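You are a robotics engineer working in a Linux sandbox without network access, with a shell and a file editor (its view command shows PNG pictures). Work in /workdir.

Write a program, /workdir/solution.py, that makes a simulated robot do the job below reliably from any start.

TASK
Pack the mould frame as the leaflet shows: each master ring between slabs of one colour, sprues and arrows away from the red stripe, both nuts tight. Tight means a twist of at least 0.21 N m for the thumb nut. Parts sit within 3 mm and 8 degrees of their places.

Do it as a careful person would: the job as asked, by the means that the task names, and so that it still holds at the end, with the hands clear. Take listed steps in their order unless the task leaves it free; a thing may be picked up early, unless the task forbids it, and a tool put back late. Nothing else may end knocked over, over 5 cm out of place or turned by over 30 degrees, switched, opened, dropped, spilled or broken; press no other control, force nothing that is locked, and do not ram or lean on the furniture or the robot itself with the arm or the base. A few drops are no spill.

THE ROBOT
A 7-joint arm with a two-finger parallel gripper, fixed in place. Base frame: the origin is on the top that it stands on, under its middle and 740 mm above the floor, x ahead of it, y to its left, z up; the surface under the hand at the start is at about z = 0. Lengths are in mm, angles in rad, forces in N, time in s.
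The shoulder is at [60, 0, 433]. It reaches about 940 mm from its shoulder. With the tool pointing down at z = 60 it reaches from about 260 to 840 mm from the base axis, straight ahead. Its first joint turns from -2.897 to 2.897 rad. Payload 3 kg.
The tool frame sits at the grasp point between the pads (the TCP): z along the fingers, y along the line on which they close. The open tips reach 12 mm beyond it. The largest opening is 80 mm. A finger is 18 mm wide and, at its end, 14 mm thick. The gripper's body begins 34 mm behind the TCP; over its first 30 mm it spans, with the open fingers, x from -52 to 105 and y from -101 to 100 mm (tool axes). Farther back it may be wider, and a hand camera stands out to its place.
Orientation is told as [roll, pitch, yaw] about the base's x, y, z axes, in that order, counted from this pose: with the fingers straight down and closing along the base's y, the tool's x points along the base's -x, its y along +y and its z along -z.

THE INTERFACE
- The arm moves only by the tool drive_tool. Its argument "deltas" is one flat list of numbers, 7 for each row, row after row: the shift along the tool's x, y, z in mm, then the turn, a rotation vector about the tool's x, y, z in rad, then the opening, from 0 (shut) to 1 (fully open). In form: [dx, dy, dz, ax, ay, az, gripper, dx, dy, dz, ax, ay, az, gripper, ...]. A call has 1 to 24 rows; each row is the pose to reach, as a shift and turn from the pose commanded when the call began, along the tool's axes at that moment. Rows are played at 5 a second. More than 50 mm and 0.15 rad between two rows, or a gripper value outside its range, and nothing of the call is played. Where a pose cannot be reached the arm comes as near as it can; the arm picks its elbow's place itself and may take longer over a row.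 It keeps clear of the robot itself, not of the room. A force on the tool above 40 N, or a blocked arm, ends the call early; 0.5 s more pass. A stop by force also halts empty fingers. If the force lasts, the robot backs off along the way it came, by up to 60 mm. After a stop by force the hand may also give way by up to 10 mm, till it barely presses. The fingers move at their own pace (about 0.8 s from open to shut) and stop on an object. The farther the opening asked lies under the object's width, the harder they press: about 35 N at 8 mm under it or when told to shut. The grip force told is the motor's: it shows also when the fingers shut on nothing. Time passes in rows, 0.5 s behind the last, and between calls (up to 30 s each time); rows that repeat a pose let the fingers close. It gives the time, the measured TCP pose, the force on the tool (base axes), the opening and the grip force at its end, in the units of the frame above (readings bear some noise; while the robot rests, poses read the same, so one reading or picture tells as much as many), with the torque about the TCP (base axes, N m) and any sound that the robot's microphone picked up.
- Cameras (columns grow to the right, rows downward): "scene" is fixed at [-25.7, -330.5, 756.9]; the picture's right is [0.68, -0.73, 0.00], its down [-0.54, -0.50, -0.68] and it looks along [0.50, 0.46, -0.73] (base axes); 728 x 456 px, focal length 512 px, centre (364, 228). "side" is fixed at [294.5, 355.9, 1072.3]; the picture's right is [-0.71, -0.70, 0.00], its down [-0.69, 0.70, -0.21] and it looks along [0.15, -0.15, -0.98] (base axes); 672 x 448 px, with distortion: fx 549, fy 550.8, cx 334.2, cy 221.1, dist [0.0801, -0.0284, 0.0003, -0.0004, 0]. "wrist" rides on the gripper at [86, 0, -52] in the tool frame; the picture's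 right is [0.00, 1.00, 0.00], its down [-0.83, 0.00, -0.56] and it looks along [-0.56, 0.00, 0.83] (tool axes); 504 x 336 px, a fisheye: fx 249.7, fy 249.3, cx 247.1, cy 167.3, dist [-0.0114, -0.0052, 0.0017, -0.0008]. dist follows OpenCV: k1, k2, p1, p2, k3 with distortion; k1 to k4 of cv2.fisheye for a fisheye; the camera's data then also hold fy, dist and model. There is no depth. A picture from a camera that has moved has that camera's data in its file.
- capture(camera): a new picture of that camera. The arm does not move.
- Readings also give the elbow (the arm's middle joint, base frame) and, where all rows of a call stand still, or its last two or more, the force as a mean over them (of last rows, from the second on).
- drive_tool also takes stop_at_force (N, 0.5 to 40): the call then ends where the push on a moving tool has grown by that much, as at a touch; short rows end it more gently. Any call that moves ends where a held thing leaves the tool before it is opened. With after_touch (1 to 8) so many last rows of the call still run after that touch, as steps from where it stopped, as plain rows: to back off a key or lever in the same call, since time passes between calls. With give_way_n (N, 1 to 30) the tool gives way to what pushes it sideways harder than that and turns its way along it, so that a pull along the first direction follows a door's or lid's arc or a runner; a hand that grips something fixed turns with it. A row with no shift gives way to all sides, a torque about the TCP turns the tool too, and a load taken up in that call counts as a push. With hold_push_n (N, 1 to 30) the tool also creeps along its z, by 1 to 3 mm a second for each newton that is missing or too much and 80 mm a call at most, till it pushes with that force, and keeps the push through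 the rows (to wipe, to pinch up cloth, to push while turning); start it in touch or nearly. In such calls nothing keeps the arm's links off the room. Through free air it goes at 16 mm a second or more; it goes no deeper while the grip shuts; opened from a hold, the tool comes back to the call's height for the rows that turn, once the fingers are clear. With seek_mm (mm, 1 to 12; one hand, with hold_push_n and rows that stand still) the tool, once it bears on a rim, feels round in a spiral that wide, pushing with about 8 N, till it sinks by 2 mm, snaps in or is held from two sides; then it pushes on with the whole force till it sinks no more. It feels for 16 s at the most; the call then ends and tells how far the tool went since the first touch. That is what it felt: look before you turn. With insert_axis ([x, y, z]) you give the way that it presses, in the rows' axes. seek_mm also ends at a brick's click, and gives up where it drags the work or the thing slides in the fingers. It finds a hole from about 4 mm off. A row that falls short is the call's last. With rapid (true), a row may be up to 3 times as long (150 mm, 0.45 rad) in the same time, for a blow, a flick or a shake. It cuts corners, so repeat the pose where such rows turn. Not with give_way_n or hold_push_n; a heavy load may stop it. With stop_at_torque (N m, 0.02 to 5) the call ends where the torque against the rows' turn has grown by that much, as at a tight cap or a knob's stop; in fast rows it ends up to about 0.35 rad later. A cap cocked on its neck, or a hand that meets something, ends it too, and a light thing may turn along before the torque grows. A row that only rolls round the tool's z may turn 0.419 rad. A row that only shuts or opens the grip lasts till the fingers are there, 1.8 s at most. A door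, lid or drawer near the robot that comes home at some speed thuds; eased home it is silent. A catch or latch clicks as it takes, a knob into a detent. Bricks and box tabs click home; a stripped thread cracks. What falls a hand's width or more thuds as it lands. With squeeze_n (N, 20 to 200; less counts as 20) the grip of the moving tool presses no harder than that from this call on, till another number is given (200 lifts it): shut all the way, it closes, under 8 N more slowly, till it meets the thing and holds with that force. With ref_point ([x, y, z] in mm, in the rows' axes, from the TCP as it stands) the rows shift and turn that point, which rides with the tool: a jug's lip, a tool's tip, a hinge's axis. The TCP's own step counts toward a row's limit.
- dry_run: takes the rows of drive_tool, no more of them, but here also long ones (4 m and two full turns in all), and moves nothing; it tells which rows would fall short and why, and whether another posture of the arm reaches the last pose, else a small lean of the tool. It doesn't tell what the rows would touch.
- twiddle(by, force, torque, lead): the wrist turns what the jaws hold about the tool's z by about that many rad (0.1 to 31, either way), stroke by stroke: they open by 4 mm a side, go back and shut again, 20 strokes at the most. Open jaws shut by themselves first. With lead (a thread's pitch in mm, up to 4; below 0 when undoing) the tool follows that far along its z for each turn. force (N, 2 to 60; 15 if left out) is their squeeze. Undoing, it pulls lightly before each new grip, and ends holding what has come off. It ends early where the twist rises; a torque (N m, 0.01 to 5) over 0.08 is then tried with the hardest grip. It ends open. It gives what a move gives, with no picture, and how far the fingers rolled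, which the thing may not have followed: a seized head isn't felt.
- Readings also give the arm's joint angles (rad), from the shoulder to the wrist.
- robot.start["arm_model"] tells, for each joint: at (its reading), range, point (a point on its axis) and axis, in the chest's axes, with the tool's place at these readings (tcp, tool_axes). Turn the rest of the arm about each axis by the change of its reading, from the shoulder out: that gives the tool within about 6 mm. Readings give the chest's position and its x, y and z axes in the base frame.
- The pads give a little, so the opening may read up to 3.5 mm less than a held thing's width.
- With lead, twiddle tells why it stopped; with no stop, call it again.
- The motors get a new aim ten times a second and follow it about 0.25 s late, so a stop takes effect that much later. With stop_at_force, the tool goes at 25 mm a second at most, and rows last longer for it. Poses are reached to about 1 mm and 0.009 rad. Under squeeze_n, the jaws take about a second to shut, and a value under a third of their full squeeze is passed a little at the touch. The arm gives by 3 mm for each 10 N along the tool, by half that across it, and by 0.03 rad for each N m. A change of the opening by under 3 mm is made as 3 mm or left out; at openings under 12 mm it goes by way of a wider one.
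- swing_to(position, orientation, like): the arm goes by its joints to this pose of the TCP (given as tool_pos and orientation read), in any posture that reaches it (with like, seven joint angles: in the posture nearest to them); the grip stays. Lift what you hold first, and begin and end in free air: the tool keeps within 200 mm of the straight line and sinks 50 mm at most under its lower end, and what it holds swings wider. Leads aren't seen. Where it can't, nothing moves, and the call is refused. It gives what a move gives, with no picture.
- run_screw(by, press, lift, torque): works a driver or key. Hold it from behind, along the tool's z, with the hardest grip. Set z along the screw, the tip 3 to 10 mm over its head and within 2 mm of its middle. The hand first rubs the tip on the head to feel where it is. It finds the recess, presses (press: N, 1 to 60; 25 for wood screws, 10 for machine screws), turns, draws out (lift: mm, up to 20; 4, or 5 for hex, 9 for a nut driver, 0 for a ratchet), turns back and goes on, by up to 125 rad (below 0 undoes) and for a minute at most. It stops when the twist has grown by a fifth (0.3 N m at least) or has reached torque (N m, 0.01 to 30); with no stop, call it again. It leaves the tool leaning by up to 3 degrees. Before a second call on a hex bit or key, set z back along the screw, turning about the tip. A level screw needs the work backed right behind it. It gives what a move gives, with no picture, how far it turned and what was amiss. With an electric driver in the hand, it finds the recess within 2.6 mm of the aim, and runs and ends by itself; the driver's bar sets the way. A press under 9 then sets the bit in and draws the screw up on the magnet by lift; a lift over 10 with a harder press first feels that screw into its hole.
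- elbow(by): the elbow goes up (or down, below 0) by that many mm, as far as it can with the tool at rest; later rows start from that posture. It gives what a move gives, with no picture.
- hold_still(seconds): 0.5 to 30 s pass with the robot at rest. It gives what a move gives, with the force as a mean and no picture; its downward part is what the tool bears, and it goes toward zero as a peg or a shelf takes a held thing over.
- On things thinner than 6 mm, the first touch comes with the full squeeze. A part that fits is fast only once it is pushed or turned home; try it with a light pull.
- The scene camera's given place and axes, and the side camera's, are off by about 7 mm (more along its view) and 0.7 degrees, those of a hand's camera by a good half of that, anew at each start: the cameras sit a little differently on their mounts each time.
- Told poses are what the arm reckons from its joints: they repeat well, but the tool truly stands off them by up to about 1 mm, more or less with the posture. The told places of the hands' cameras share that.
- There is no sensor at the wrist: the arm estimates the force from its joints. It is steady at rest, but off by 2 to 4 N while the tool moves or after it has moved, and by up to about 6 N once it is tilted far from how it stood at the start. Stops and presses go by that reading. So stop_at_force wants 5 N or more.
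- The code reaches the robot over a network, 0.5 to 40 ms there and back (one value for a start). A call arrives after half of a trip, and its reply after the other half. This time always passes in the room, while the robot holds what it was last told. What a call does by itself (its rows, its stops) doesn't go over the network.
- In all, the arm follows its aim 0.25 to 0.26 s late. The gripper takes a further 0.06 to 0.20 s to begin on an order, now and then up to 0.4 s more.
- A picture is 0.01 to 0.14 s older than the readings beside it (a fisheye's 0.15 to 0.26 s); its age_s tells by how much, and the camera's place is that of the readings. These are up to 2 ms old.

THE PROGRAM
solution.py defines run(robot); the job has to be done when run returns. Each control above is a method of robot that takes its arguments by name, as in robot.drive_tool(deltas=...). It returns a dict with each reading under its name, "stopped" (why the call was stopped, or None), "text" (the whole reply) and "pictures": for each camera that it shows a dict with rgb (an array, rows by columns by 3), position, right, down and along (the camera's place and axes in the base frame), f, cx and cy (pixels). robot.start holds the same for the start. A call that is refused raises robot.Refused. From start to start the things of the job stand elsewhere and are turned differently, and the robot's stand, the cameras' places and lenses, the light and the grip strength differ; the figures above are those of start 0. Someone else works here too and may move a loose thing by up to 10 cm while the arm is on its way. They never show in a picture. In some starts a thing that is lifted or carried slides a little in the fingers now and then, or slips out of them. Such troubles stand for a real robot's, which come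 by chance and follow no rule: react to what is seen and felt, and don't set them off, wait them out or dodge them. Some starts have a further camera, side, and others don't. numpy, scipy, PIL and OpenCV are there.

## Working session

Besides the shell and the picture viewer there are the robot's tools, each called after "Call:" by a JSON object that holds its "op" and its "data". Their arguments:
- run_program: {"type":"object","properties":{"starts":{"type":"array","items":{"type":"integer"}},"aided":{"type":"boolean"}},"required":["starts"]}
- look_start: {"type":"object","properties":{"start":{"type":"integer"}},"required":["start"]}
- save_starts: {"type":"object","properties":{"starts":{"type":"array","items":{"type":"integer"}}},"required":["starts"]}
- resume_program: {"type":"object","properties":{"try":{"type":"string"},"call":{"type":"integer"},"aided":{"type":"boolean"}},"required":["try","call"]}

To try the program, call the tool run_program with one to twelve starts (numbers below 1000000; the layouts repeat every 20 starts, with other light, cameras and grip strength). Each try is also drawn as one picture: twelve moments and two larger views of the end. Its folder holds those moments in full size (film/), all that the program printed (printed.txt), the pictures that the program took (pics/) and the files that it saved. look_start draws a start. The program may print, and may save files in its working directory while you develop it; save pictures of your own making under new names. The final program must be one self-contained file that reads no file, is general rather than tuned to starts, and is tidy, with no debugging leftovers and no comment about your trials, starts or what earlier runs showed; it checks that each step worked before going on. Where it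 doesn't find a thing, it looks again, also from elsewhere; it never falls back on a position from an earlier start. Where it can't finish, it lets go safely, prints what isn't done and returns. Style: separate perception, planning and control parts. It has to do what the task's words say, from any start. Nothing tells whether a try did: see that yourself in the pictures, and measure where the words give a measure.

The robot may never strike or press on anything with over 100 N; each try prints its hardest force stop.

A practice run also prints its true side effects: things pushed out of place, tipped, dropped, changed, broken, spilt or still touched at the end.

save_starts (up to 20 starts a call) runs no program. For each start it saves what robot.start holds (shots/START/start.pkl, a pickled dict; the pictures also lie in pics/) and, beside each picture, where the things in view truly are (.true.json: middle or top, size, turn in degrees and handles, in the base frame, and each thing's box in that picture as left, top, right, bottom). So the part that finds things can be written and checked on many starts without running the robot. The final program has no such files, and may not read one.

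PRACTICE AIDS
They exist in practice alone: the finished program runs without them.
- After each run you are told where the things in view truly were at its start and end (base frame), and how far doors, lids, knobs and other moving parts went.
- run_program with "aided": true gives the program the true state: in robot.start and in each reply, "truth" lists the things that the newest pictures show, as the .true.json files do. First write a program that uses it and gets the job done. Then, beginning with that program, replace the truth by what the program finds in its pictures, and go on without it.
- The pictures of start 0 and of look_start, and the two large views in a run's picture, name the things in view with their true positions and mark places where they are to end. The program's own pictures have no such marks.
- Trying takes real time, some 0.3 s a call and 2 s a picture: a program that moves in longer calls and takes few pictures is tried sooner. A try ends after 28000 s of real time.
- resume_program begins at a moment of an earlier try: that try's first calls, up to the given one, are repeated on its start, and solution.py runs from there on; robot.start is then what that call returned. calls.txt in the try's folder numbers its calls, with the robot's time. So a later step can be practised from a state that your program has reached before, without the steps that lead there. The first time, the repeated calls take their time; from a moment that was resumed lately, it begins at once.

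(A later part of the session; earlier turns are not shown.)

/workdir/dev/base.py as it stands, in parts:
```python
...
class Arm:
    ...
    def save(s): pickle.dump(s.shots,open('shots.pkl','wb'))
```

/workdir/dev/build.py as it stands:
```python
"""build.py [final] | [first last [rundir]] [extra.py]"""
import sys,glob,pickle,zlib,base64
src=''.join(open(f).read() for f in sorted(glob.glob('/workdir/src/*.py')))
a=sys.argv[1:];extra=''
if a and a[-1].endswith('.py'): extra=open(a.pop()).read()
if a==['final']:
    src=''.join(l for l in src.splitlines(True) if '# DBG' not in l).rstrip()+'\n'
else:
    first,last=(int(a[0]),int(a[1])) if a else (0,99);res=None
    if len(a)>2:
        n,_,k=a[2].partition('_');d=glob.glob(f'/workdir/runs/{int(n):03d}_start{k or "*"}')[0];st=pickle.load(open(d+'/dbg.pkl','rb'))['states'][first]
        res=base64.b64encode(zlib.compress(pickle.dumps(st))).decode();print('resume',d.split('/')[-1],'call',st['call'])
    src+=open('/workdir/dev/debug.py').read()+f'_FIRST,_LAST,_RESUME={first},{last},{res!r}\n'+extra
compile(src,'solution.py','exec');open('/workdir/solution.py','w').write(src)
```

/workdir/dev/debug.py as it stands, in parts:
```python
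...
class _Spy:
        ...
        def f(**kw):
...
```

```bash
cd /workdir && ls runs/052_start2003 && cat runs/052_start2003/printed.txt && sed -n 680,800p runs/052_start2003/calls.txt | cut -c1-200 && ls runs/052_start2003/pics | grep png | tr '\n' ' ' && cat tmp/dbg1.py
```

```text
calls.txt
film
film.png
pics
printed.txt
solution.py
pink bed: stopped in row 4: the held thing left the tool; the commanded pose is now the measured one
window frame: stopped in row 6: the force on the tool changed by as much as was asked; the commanded pose now lies on the row's line, as far along as the tool got
blue cover: stopped in row 4: the held thing left the tool; the commanded pose is now the measured one
thumb nut: stopped in row 15: the held thing left the tool; the commanded pose is now the measured one
thumb nut: stopped in row 7: the force on the tool changed by as much as was asked; the commanded pose now lies on the row's line, as far along as the tool got
thumb nut: stopped in row 2: the force on the tool passed its limit at 40 N (the readings are from after the stop); the commanded pose is now the measured one
The mould frame is packed and both nuts are tight.
680 1071.8 s drive_tool
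681 1071.8 s capture
682 1074.0 s drive_tool
683 1075.5 s drive_tool
684 1075.6 s capture
685 1076.5 s drive_tool
686 1082.0 s drive_tool
687 1087.3 s drive_tool
688 1089.4 s drive_tool
689 1089.4 s capture
690 1091.2 s drive_tool
691 1092.5 s drive_tool
692 1093.5 s drive_tool
693 1094.4 s drive_tool
694 1095.3 s drive_tool
695 1096.3 s drive_tool
696 1097.2 s drive_tool
697 1102.7 s drive_tool
698 1108.0 s drive_tool
699 1110.2 s drive_tool
700 1110.2 s capture
701 1111.3 s drive_tool
702 1112.2 s drive_tool
703 1113.1 s drive_tool
704 1114.0 s drive_tool
705 1114.9 s drive_tool
706 1115.8 s drive_tool
707 1116.8 s drive_tool
708 1118.1 s drive_tool
709 1119.0 s drive_tool
710 1120.1 s drive_tool
711 1121.0 s swing_to
712 1122.5 s drive_tool
713 1122.5 s capture
714 1125.3 s swing_to
715 1126.4 s drive_tool
716 1126.5 s capture
717 1129.2 s swing_to
718 1130.3 s drive_tool
719 1130.3 s capture
720 1146.4 s swing_to
721 1147.7 s drive_tool
722 1147.7 s capture
723 1149.8 s drive_tool
724 1152.4 s drive_tool
725 1152.4 s capture
726 1154.6 s drive_tool
727 1156.1 s drive_tool
728 1156.1 s capture
729 1157.1 s drive_tool
730 1162.6 s drive_tool
731 1167.9 s drive_tool
732 1170.0 s drive_tool
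733 1170.0 s capture
734 1171.8 s drive_tool
735 1173.1 s drive_tool
736 1174.4 s drive_tool
737 1175.3 s drive_tool
738 1176.3 s drive_tool
739 1177.2 s drive_tool
740 1178.1 s drive_tool
741 1179.0 s drive_tool
742 1180.9 s drive_tool
743 1183.0 s drive_tool
744 1183.9 s drive_tool
745 1184.6 s drive_tool
746 1186.5 s drive_tool
747 1188.5 s drive_tool
748 1189.8 s drive_tool
749 1191.7 s drive_tool
750 1193.6 s drive_tool
751 1194.5 s drive_tool
752 1195.2 s drive_tool
753 1197.2 s drive_tool
754 1199.1 s drive_tool
755 1200.4 s drive_tool
756 1202.3 s drive_tool
757 1204.2 s drive_tool
758 1205.6 s drive_tool
759 1206.3 s drive_tool
760 1208.2 s drive_tool
761 1210.1 s drive_tool
762 1211.5 s drive_tool
763 1213.4 s drive_tool
764 1215.3 s drive_tool
765 1216.2 s drive_tool
766 1216.9 s drive_tool
767 1218.9 s drive_tool
768 1220.8 s drive_tool
769 1222.1 s drive_tool
770 1224.0 s drive_tool
771 1226.0 s drive_tool
772 1227.3 s drive_tool
773 1228.0 s drive_tool
774 1229.9 s drive_tool
775 1231.8 s drive_tool
776 1233.4 s drive_tool
777 1236.1 s drive_tool
778 1238.0 s drive_tool
779 1240.1 s drive_tool
780 1240.8 s drive_tool
781 1242.9 s drive_tool
782 1244.8 s drive_tool
783 1246.3 s drive_tool
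784 1248.2 s drive_tool
785 1250.1 s drive_tool
786 1251.5 s drive_tool
787 1252.2 s drive_tool
788 1254.1 s drive_tool
789 1256.0 s drive_tool
790 1256.9 s drive_tool
791 1257.9 s drive_tool
792 1258.8 s drive_tool
793 1259.7 s drive_tool
794 1260.6 s drive_tool
795 1261.5 s drive_tool
796 1262.5 s drive_tool
797 1263.4 s drive_tool
798 1264.7 s drive_tool
799 1265.6 s drive_tool
800 1266.5 s drive_tool
000_scene.png 000_side.png 000_wrist.png 005_wrist.png 009_wrist.png 012_wrist.png 017_wrist.png 020_wrist.png 024_wrist.png 030_wrist.png 034_wrist.png 038_wrist.png 042_wrist.png 046_wrist.png 050_wrist.png 053_wrist.png 057_wrist.png 072_wrist.png 075_wrist.png 079_wrist.png 082_wrist.png 087_wrist.png 1008_wrist.png 102_wrist.png 105_wrist.png 109_wrist.png 112_wrist.png 117_wrist.png 152_wrist.png 155_wrist.png 158_wrist.png 162_wrist.png 169_wrist.png 173_wrist.png 176_wrist.png 180_wrist.png 183_wrist.png 186_wrist.png 190_wrist.png 212_wrist.png 215_wrist.png 219_wrist.png 222_wrist.png 225_wrist.png 249_wrist.png 252_wrist.png 255_wrist.png 258_wrist.png 263_wrist.png 286_wrist.png 289_wrist.png 292_wrist.png 296_wrist.png 300_wrist.png 311_wrist.png 314_wrist.png 317_wrist.png 320_wrist.png 326_wrist.png 337_wrist.png 341_wrist.png 344_wrist.png 347_wrist.png 351_wrist.png 364_wrist.png 367_wrist.png 370_wrist.png 376_wrist.png 380_wrist.png 383_wrist.png 386_wrist.png 390_wrist.png 393_wrist.png 397_wrist.png 419_wrist.png 422_wrist.png 425_wrist.png 428_wrist.png 431_wrist.png 454_wrist.png 457_wrist.png 460_wrist.png 463_wrist.png 467_wrist.png 480_wrist.png 483_wrist.png 486_wrist.png 489_wrist.png 511_wrist.png 514_wrist.png 517_wrist.png 520_wrist.png 528_wrist.png 531_wrist.png 534_wrist.png 537_wrist.png 540_wrist.png 544_wrist.png 547_wrist.png 567_wrist.png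 570_wrist.png 573_wrist.png 577_wrist.png 580_wrist.png 619_wrist.png 622_wrist.png 625_wrist.png 628_wrist.png 635_wrist.png 638_wrist.png 642_wrist.png 645_wrist.png 648_wrist.png 654_wrist.png 658_wrist.png 661_wrist.png 664_wrist.png 668_wrist.png 671_wrist.png 674_wrist.png 688_wrist.png 691_wrist.png 694_wrist.png 697_wrist.png 701_wrist.png 704_wrist.png 708_wrist.png 721_wrist.png 724_wrist.png 727_wrist.png 730_wrist.png 733_wrist.png 736_wrist.png 742_wrist.png 753_wrist.png 766_wrist.png 769_wrist.png 772_wrist.png 776_wrist.png 779_wrist.png 782_wrist.png 787_wrist.png 889_wrist.png 893_wrist.png 896_wrist.png 899_wrist.png 903_wrist.png import sys;sys.path.insert(0,'dev')
from util import *
s=loaddbg()
class R: pass
def job(run,k):
    r=R();r.start=pickle.load(open('shots/%d/start.pkl'%(int(run.split('_')[1])%20),'rb'));j=s.Job(r)
    s._restore(j,pickle.load(open(rundir(run)+'/dbg.pkl','rb'))['states'][k]);return j
if __name__=='__main__':
    j=job('21_0',9);f=j.on_bench(s.FRAME)[0];print(f.pose[:3,3]);
    for y in (0,1,2): print(j.planner.viewpoint(f.pose[:3,3],90,j.obstacles(),y) is None)
    for run,k,m in (('21_5',7,s.RING),('21_9',11,s.COVERS[1])):
        j=job(run,k);seat=j.mould.pose@s.packing_steps()[k].seat
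        for t in j.on_bench(m):
            O=j.obstacles(t);print(s._fmt(t.pose))
            G=s.fetching_grasps(m);G=sorted(G,key=lambda g:-j.reach.slack(t.pose@g.tool))[:10]
            for g in G: print('  ',s._fmt(g.tool),'slack %.1f %.1f clear %.1f'%(j.reach.slack(t.pose@g.tool),j.reach.slack(s.raised(t.pose@g.tool,40)),s.clearance(t.pose@g.tool,g.opening,O)),'place %.1f %.1f'%(j.reach.slack(s.raised(seat@g.tool,10)),s.clearance(s.raised(seat@g.tool,10),g.width+6,O)))
```

```bash
cd /workdir && cat > tmp/mont.py <<'E'
import sys
from PIL import Image, ImageDraw
d=sys.argv[1]; ns=sys.argv[2:]
W=3
im=Image.new('RGB',(504*W,336*((len(ns)+W-1)//W)))
for k,n in enumerate(ns):
    p=Image.open(f'runs/{d}/pics/{int(n):03d}_wrist.png').convert('RGB'); ImageDraw.Draw(p).text((5,5),n,fill=(255,255,0))
    im.paste(p,(504*(k%W),336*(k//W)))
im.save('tmp/a.png')
E
python3 tmp/mont.py 052_start2003 721 724 727 730 733 736 742 753 766 769 772 776
```

```text
(no output)
```

View /workdir/tmp/a.png

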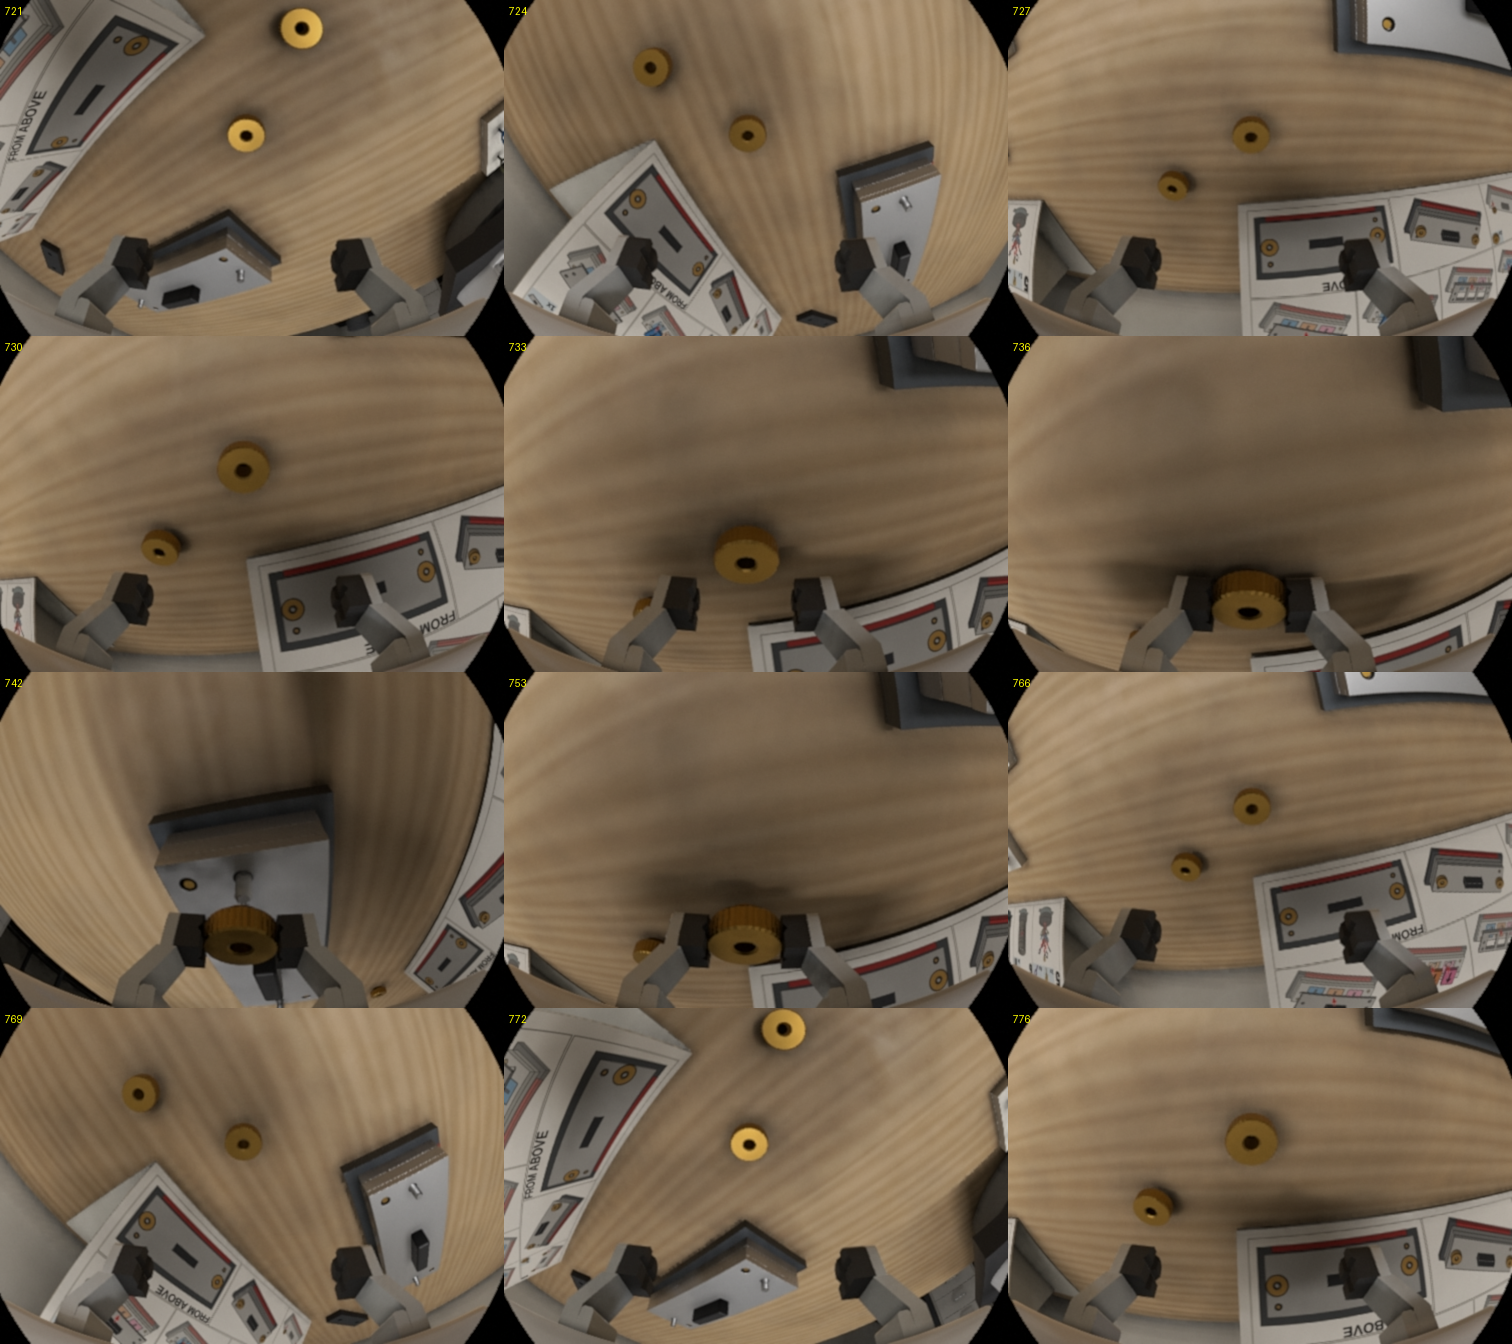

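```bash
cd /workdir && python3 tmp/mont.py 052_start2003 628 635 638 642 645 648 654 658 661 664 668 671 674 688 697 701 704 708
```

```text
(no output)
```

View /workdir/tmp/a.png

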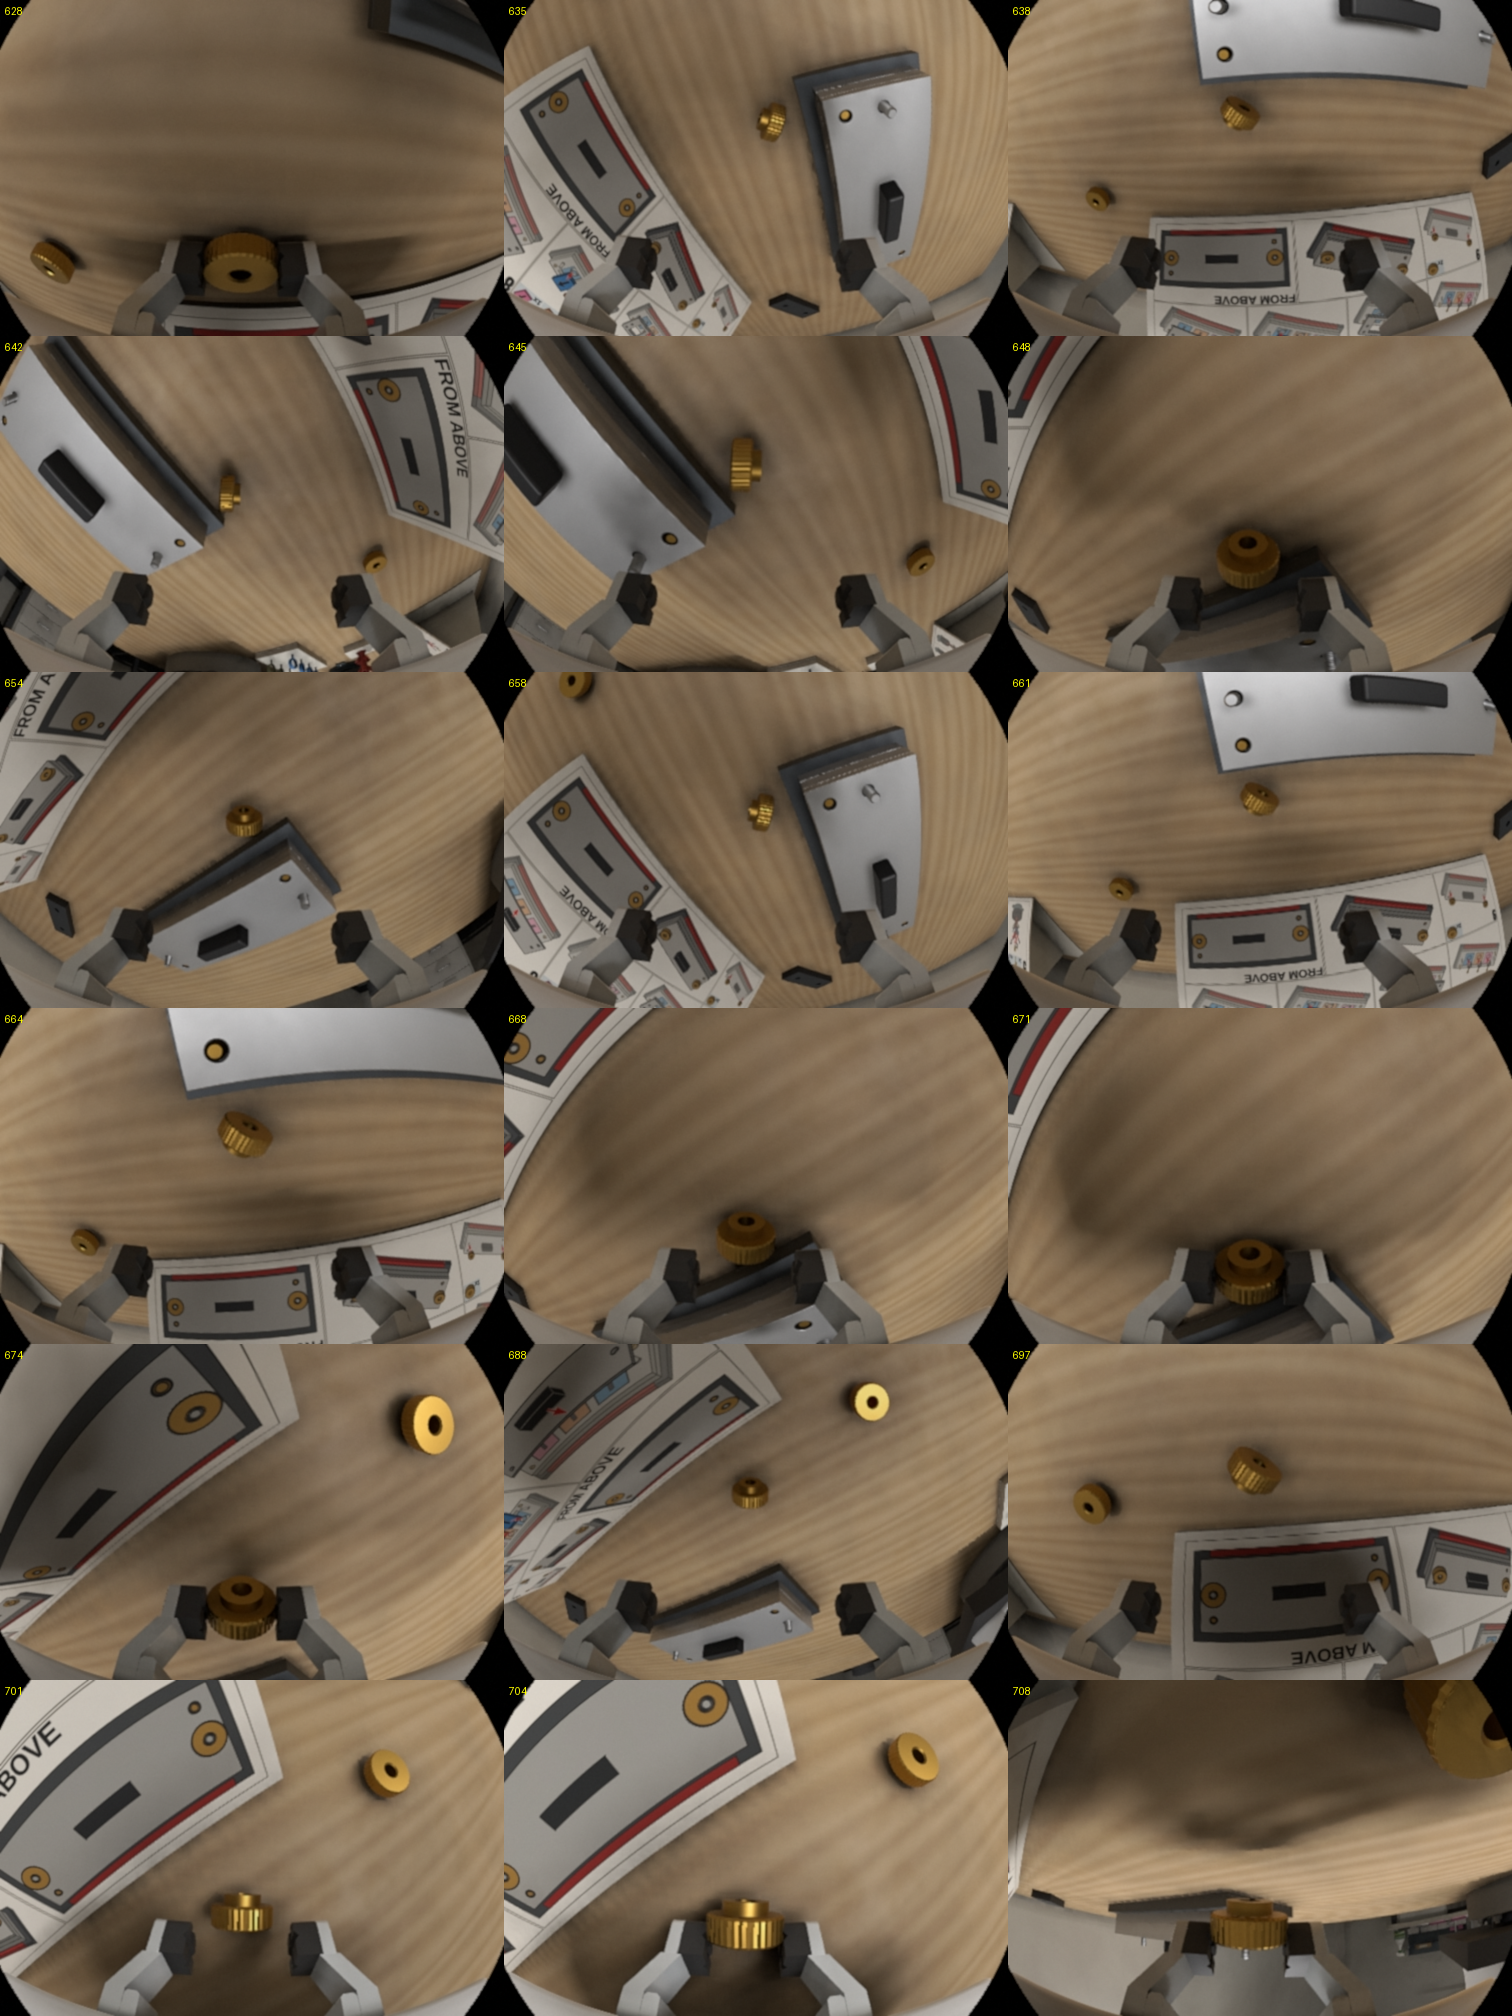

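```bash
cd /workdir && python3 - <<'E'
import os,re
d='runs/052_start2003'
pics=sorted(int(f.split('_')[0]) for f in os.listdir(d+'/pics') if f.endswith('wrist.png'))[1:]
L=[l.split() for l in open(d+'/calls.txt')]
k=0;prev=0;out=[]
for l in L:
    if not l[0].isdigit(): continue
    t=float(l[1])
    if l[3]=='capture': 
        out.append('\n[%s pic %d]'%(l[0],pics[k]));k+=1
    else: out.append('%s%.1f'%('S' if l[3]=='swing_to' else '',t-prev))
    prev=t
txt=' '.join(out).split('\n')
print('\n'.join(x[:200] for x in txt if x.startswith('[') and 690<int(x.split()[2][:-1])<800))
E
python3 dev/build.py; cat dev/lg.sh
```

```text
[640 pic 691] S2.7 1.1 
[643 pic 694] S12.3 1.3 
[646 pic 697] 6.3 1.9 2.4 
[650 pic 701] 2.2 1.6 
[653 pic 704] 0.9 4.0 
[656 pic 708] 1.1 0.9 0.9 0.9 1.0 0.9 0.9 1.3 0.9 1.6 S2.9 1.3 
[669 pic 721] S2.7 1.1 
[672 pic 724] S2.8 1.1 
[675 pic 727] S14.2 1.4 
[678 pic 730] 1.8 2.6 
[681 pic 733] 2.2 1.5 
[684 pic 736] 0.9 5.5 5.3 2.1 
[689 pic 742] 1.8 1.3 1.0 0.9 0.9 1.0 0.9 5.5 5.3 2.2 
[700 pic 753] 1.1 0.9 0.9 0.9 0.9 0.9 1.0 1.3 0.9 1.1 S0.9 1.5 
[713 pic 766] S2.8 1.1 
[716 pic 769] S2.7 1.1 
[719 pic 772] S16.1 1.3 
[722 pic 776] 2.1 2.6 
[725 pic 779] 2.2 1.5 
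[728 pic 782] 1.0 5.5 5.3 2.1 
[733 pic 787] 1.8 1.3 1.3 0.9 1.0 0.9 0.9 0.9 1.9 2.1 0.9 0.7 1.9 2.0 1.3 1.9 1.9 0.9 0.7 2.0 1.9 1.3 1.9 1.9 1.4 0.7 1.9 1.9 1.4 1.9 1.9 0.9 0.7 2.0 1.9 1.3 1.9 2.0 1.3 0.7 1.9 1.9 1.6 2.7 1.9 2.1 0.
#!/bin/bash
# lg.sh run_start from-regex to-regex [width] [lines] [exclude]
r=${1%_*};k=${1#*_}
grep -v "survey\|strays" /workdir/runs/$(printf %03d $r)_start$k/log.txt | awk '!s[$1 $3]++' | sed 's/; the commanded.*//' | sed -n "/$2/,/$3/p" | grep -vE "${6:-stroke|FAIL stopped}" | cut -c1-${4:-170} | head -${5:-40}
```

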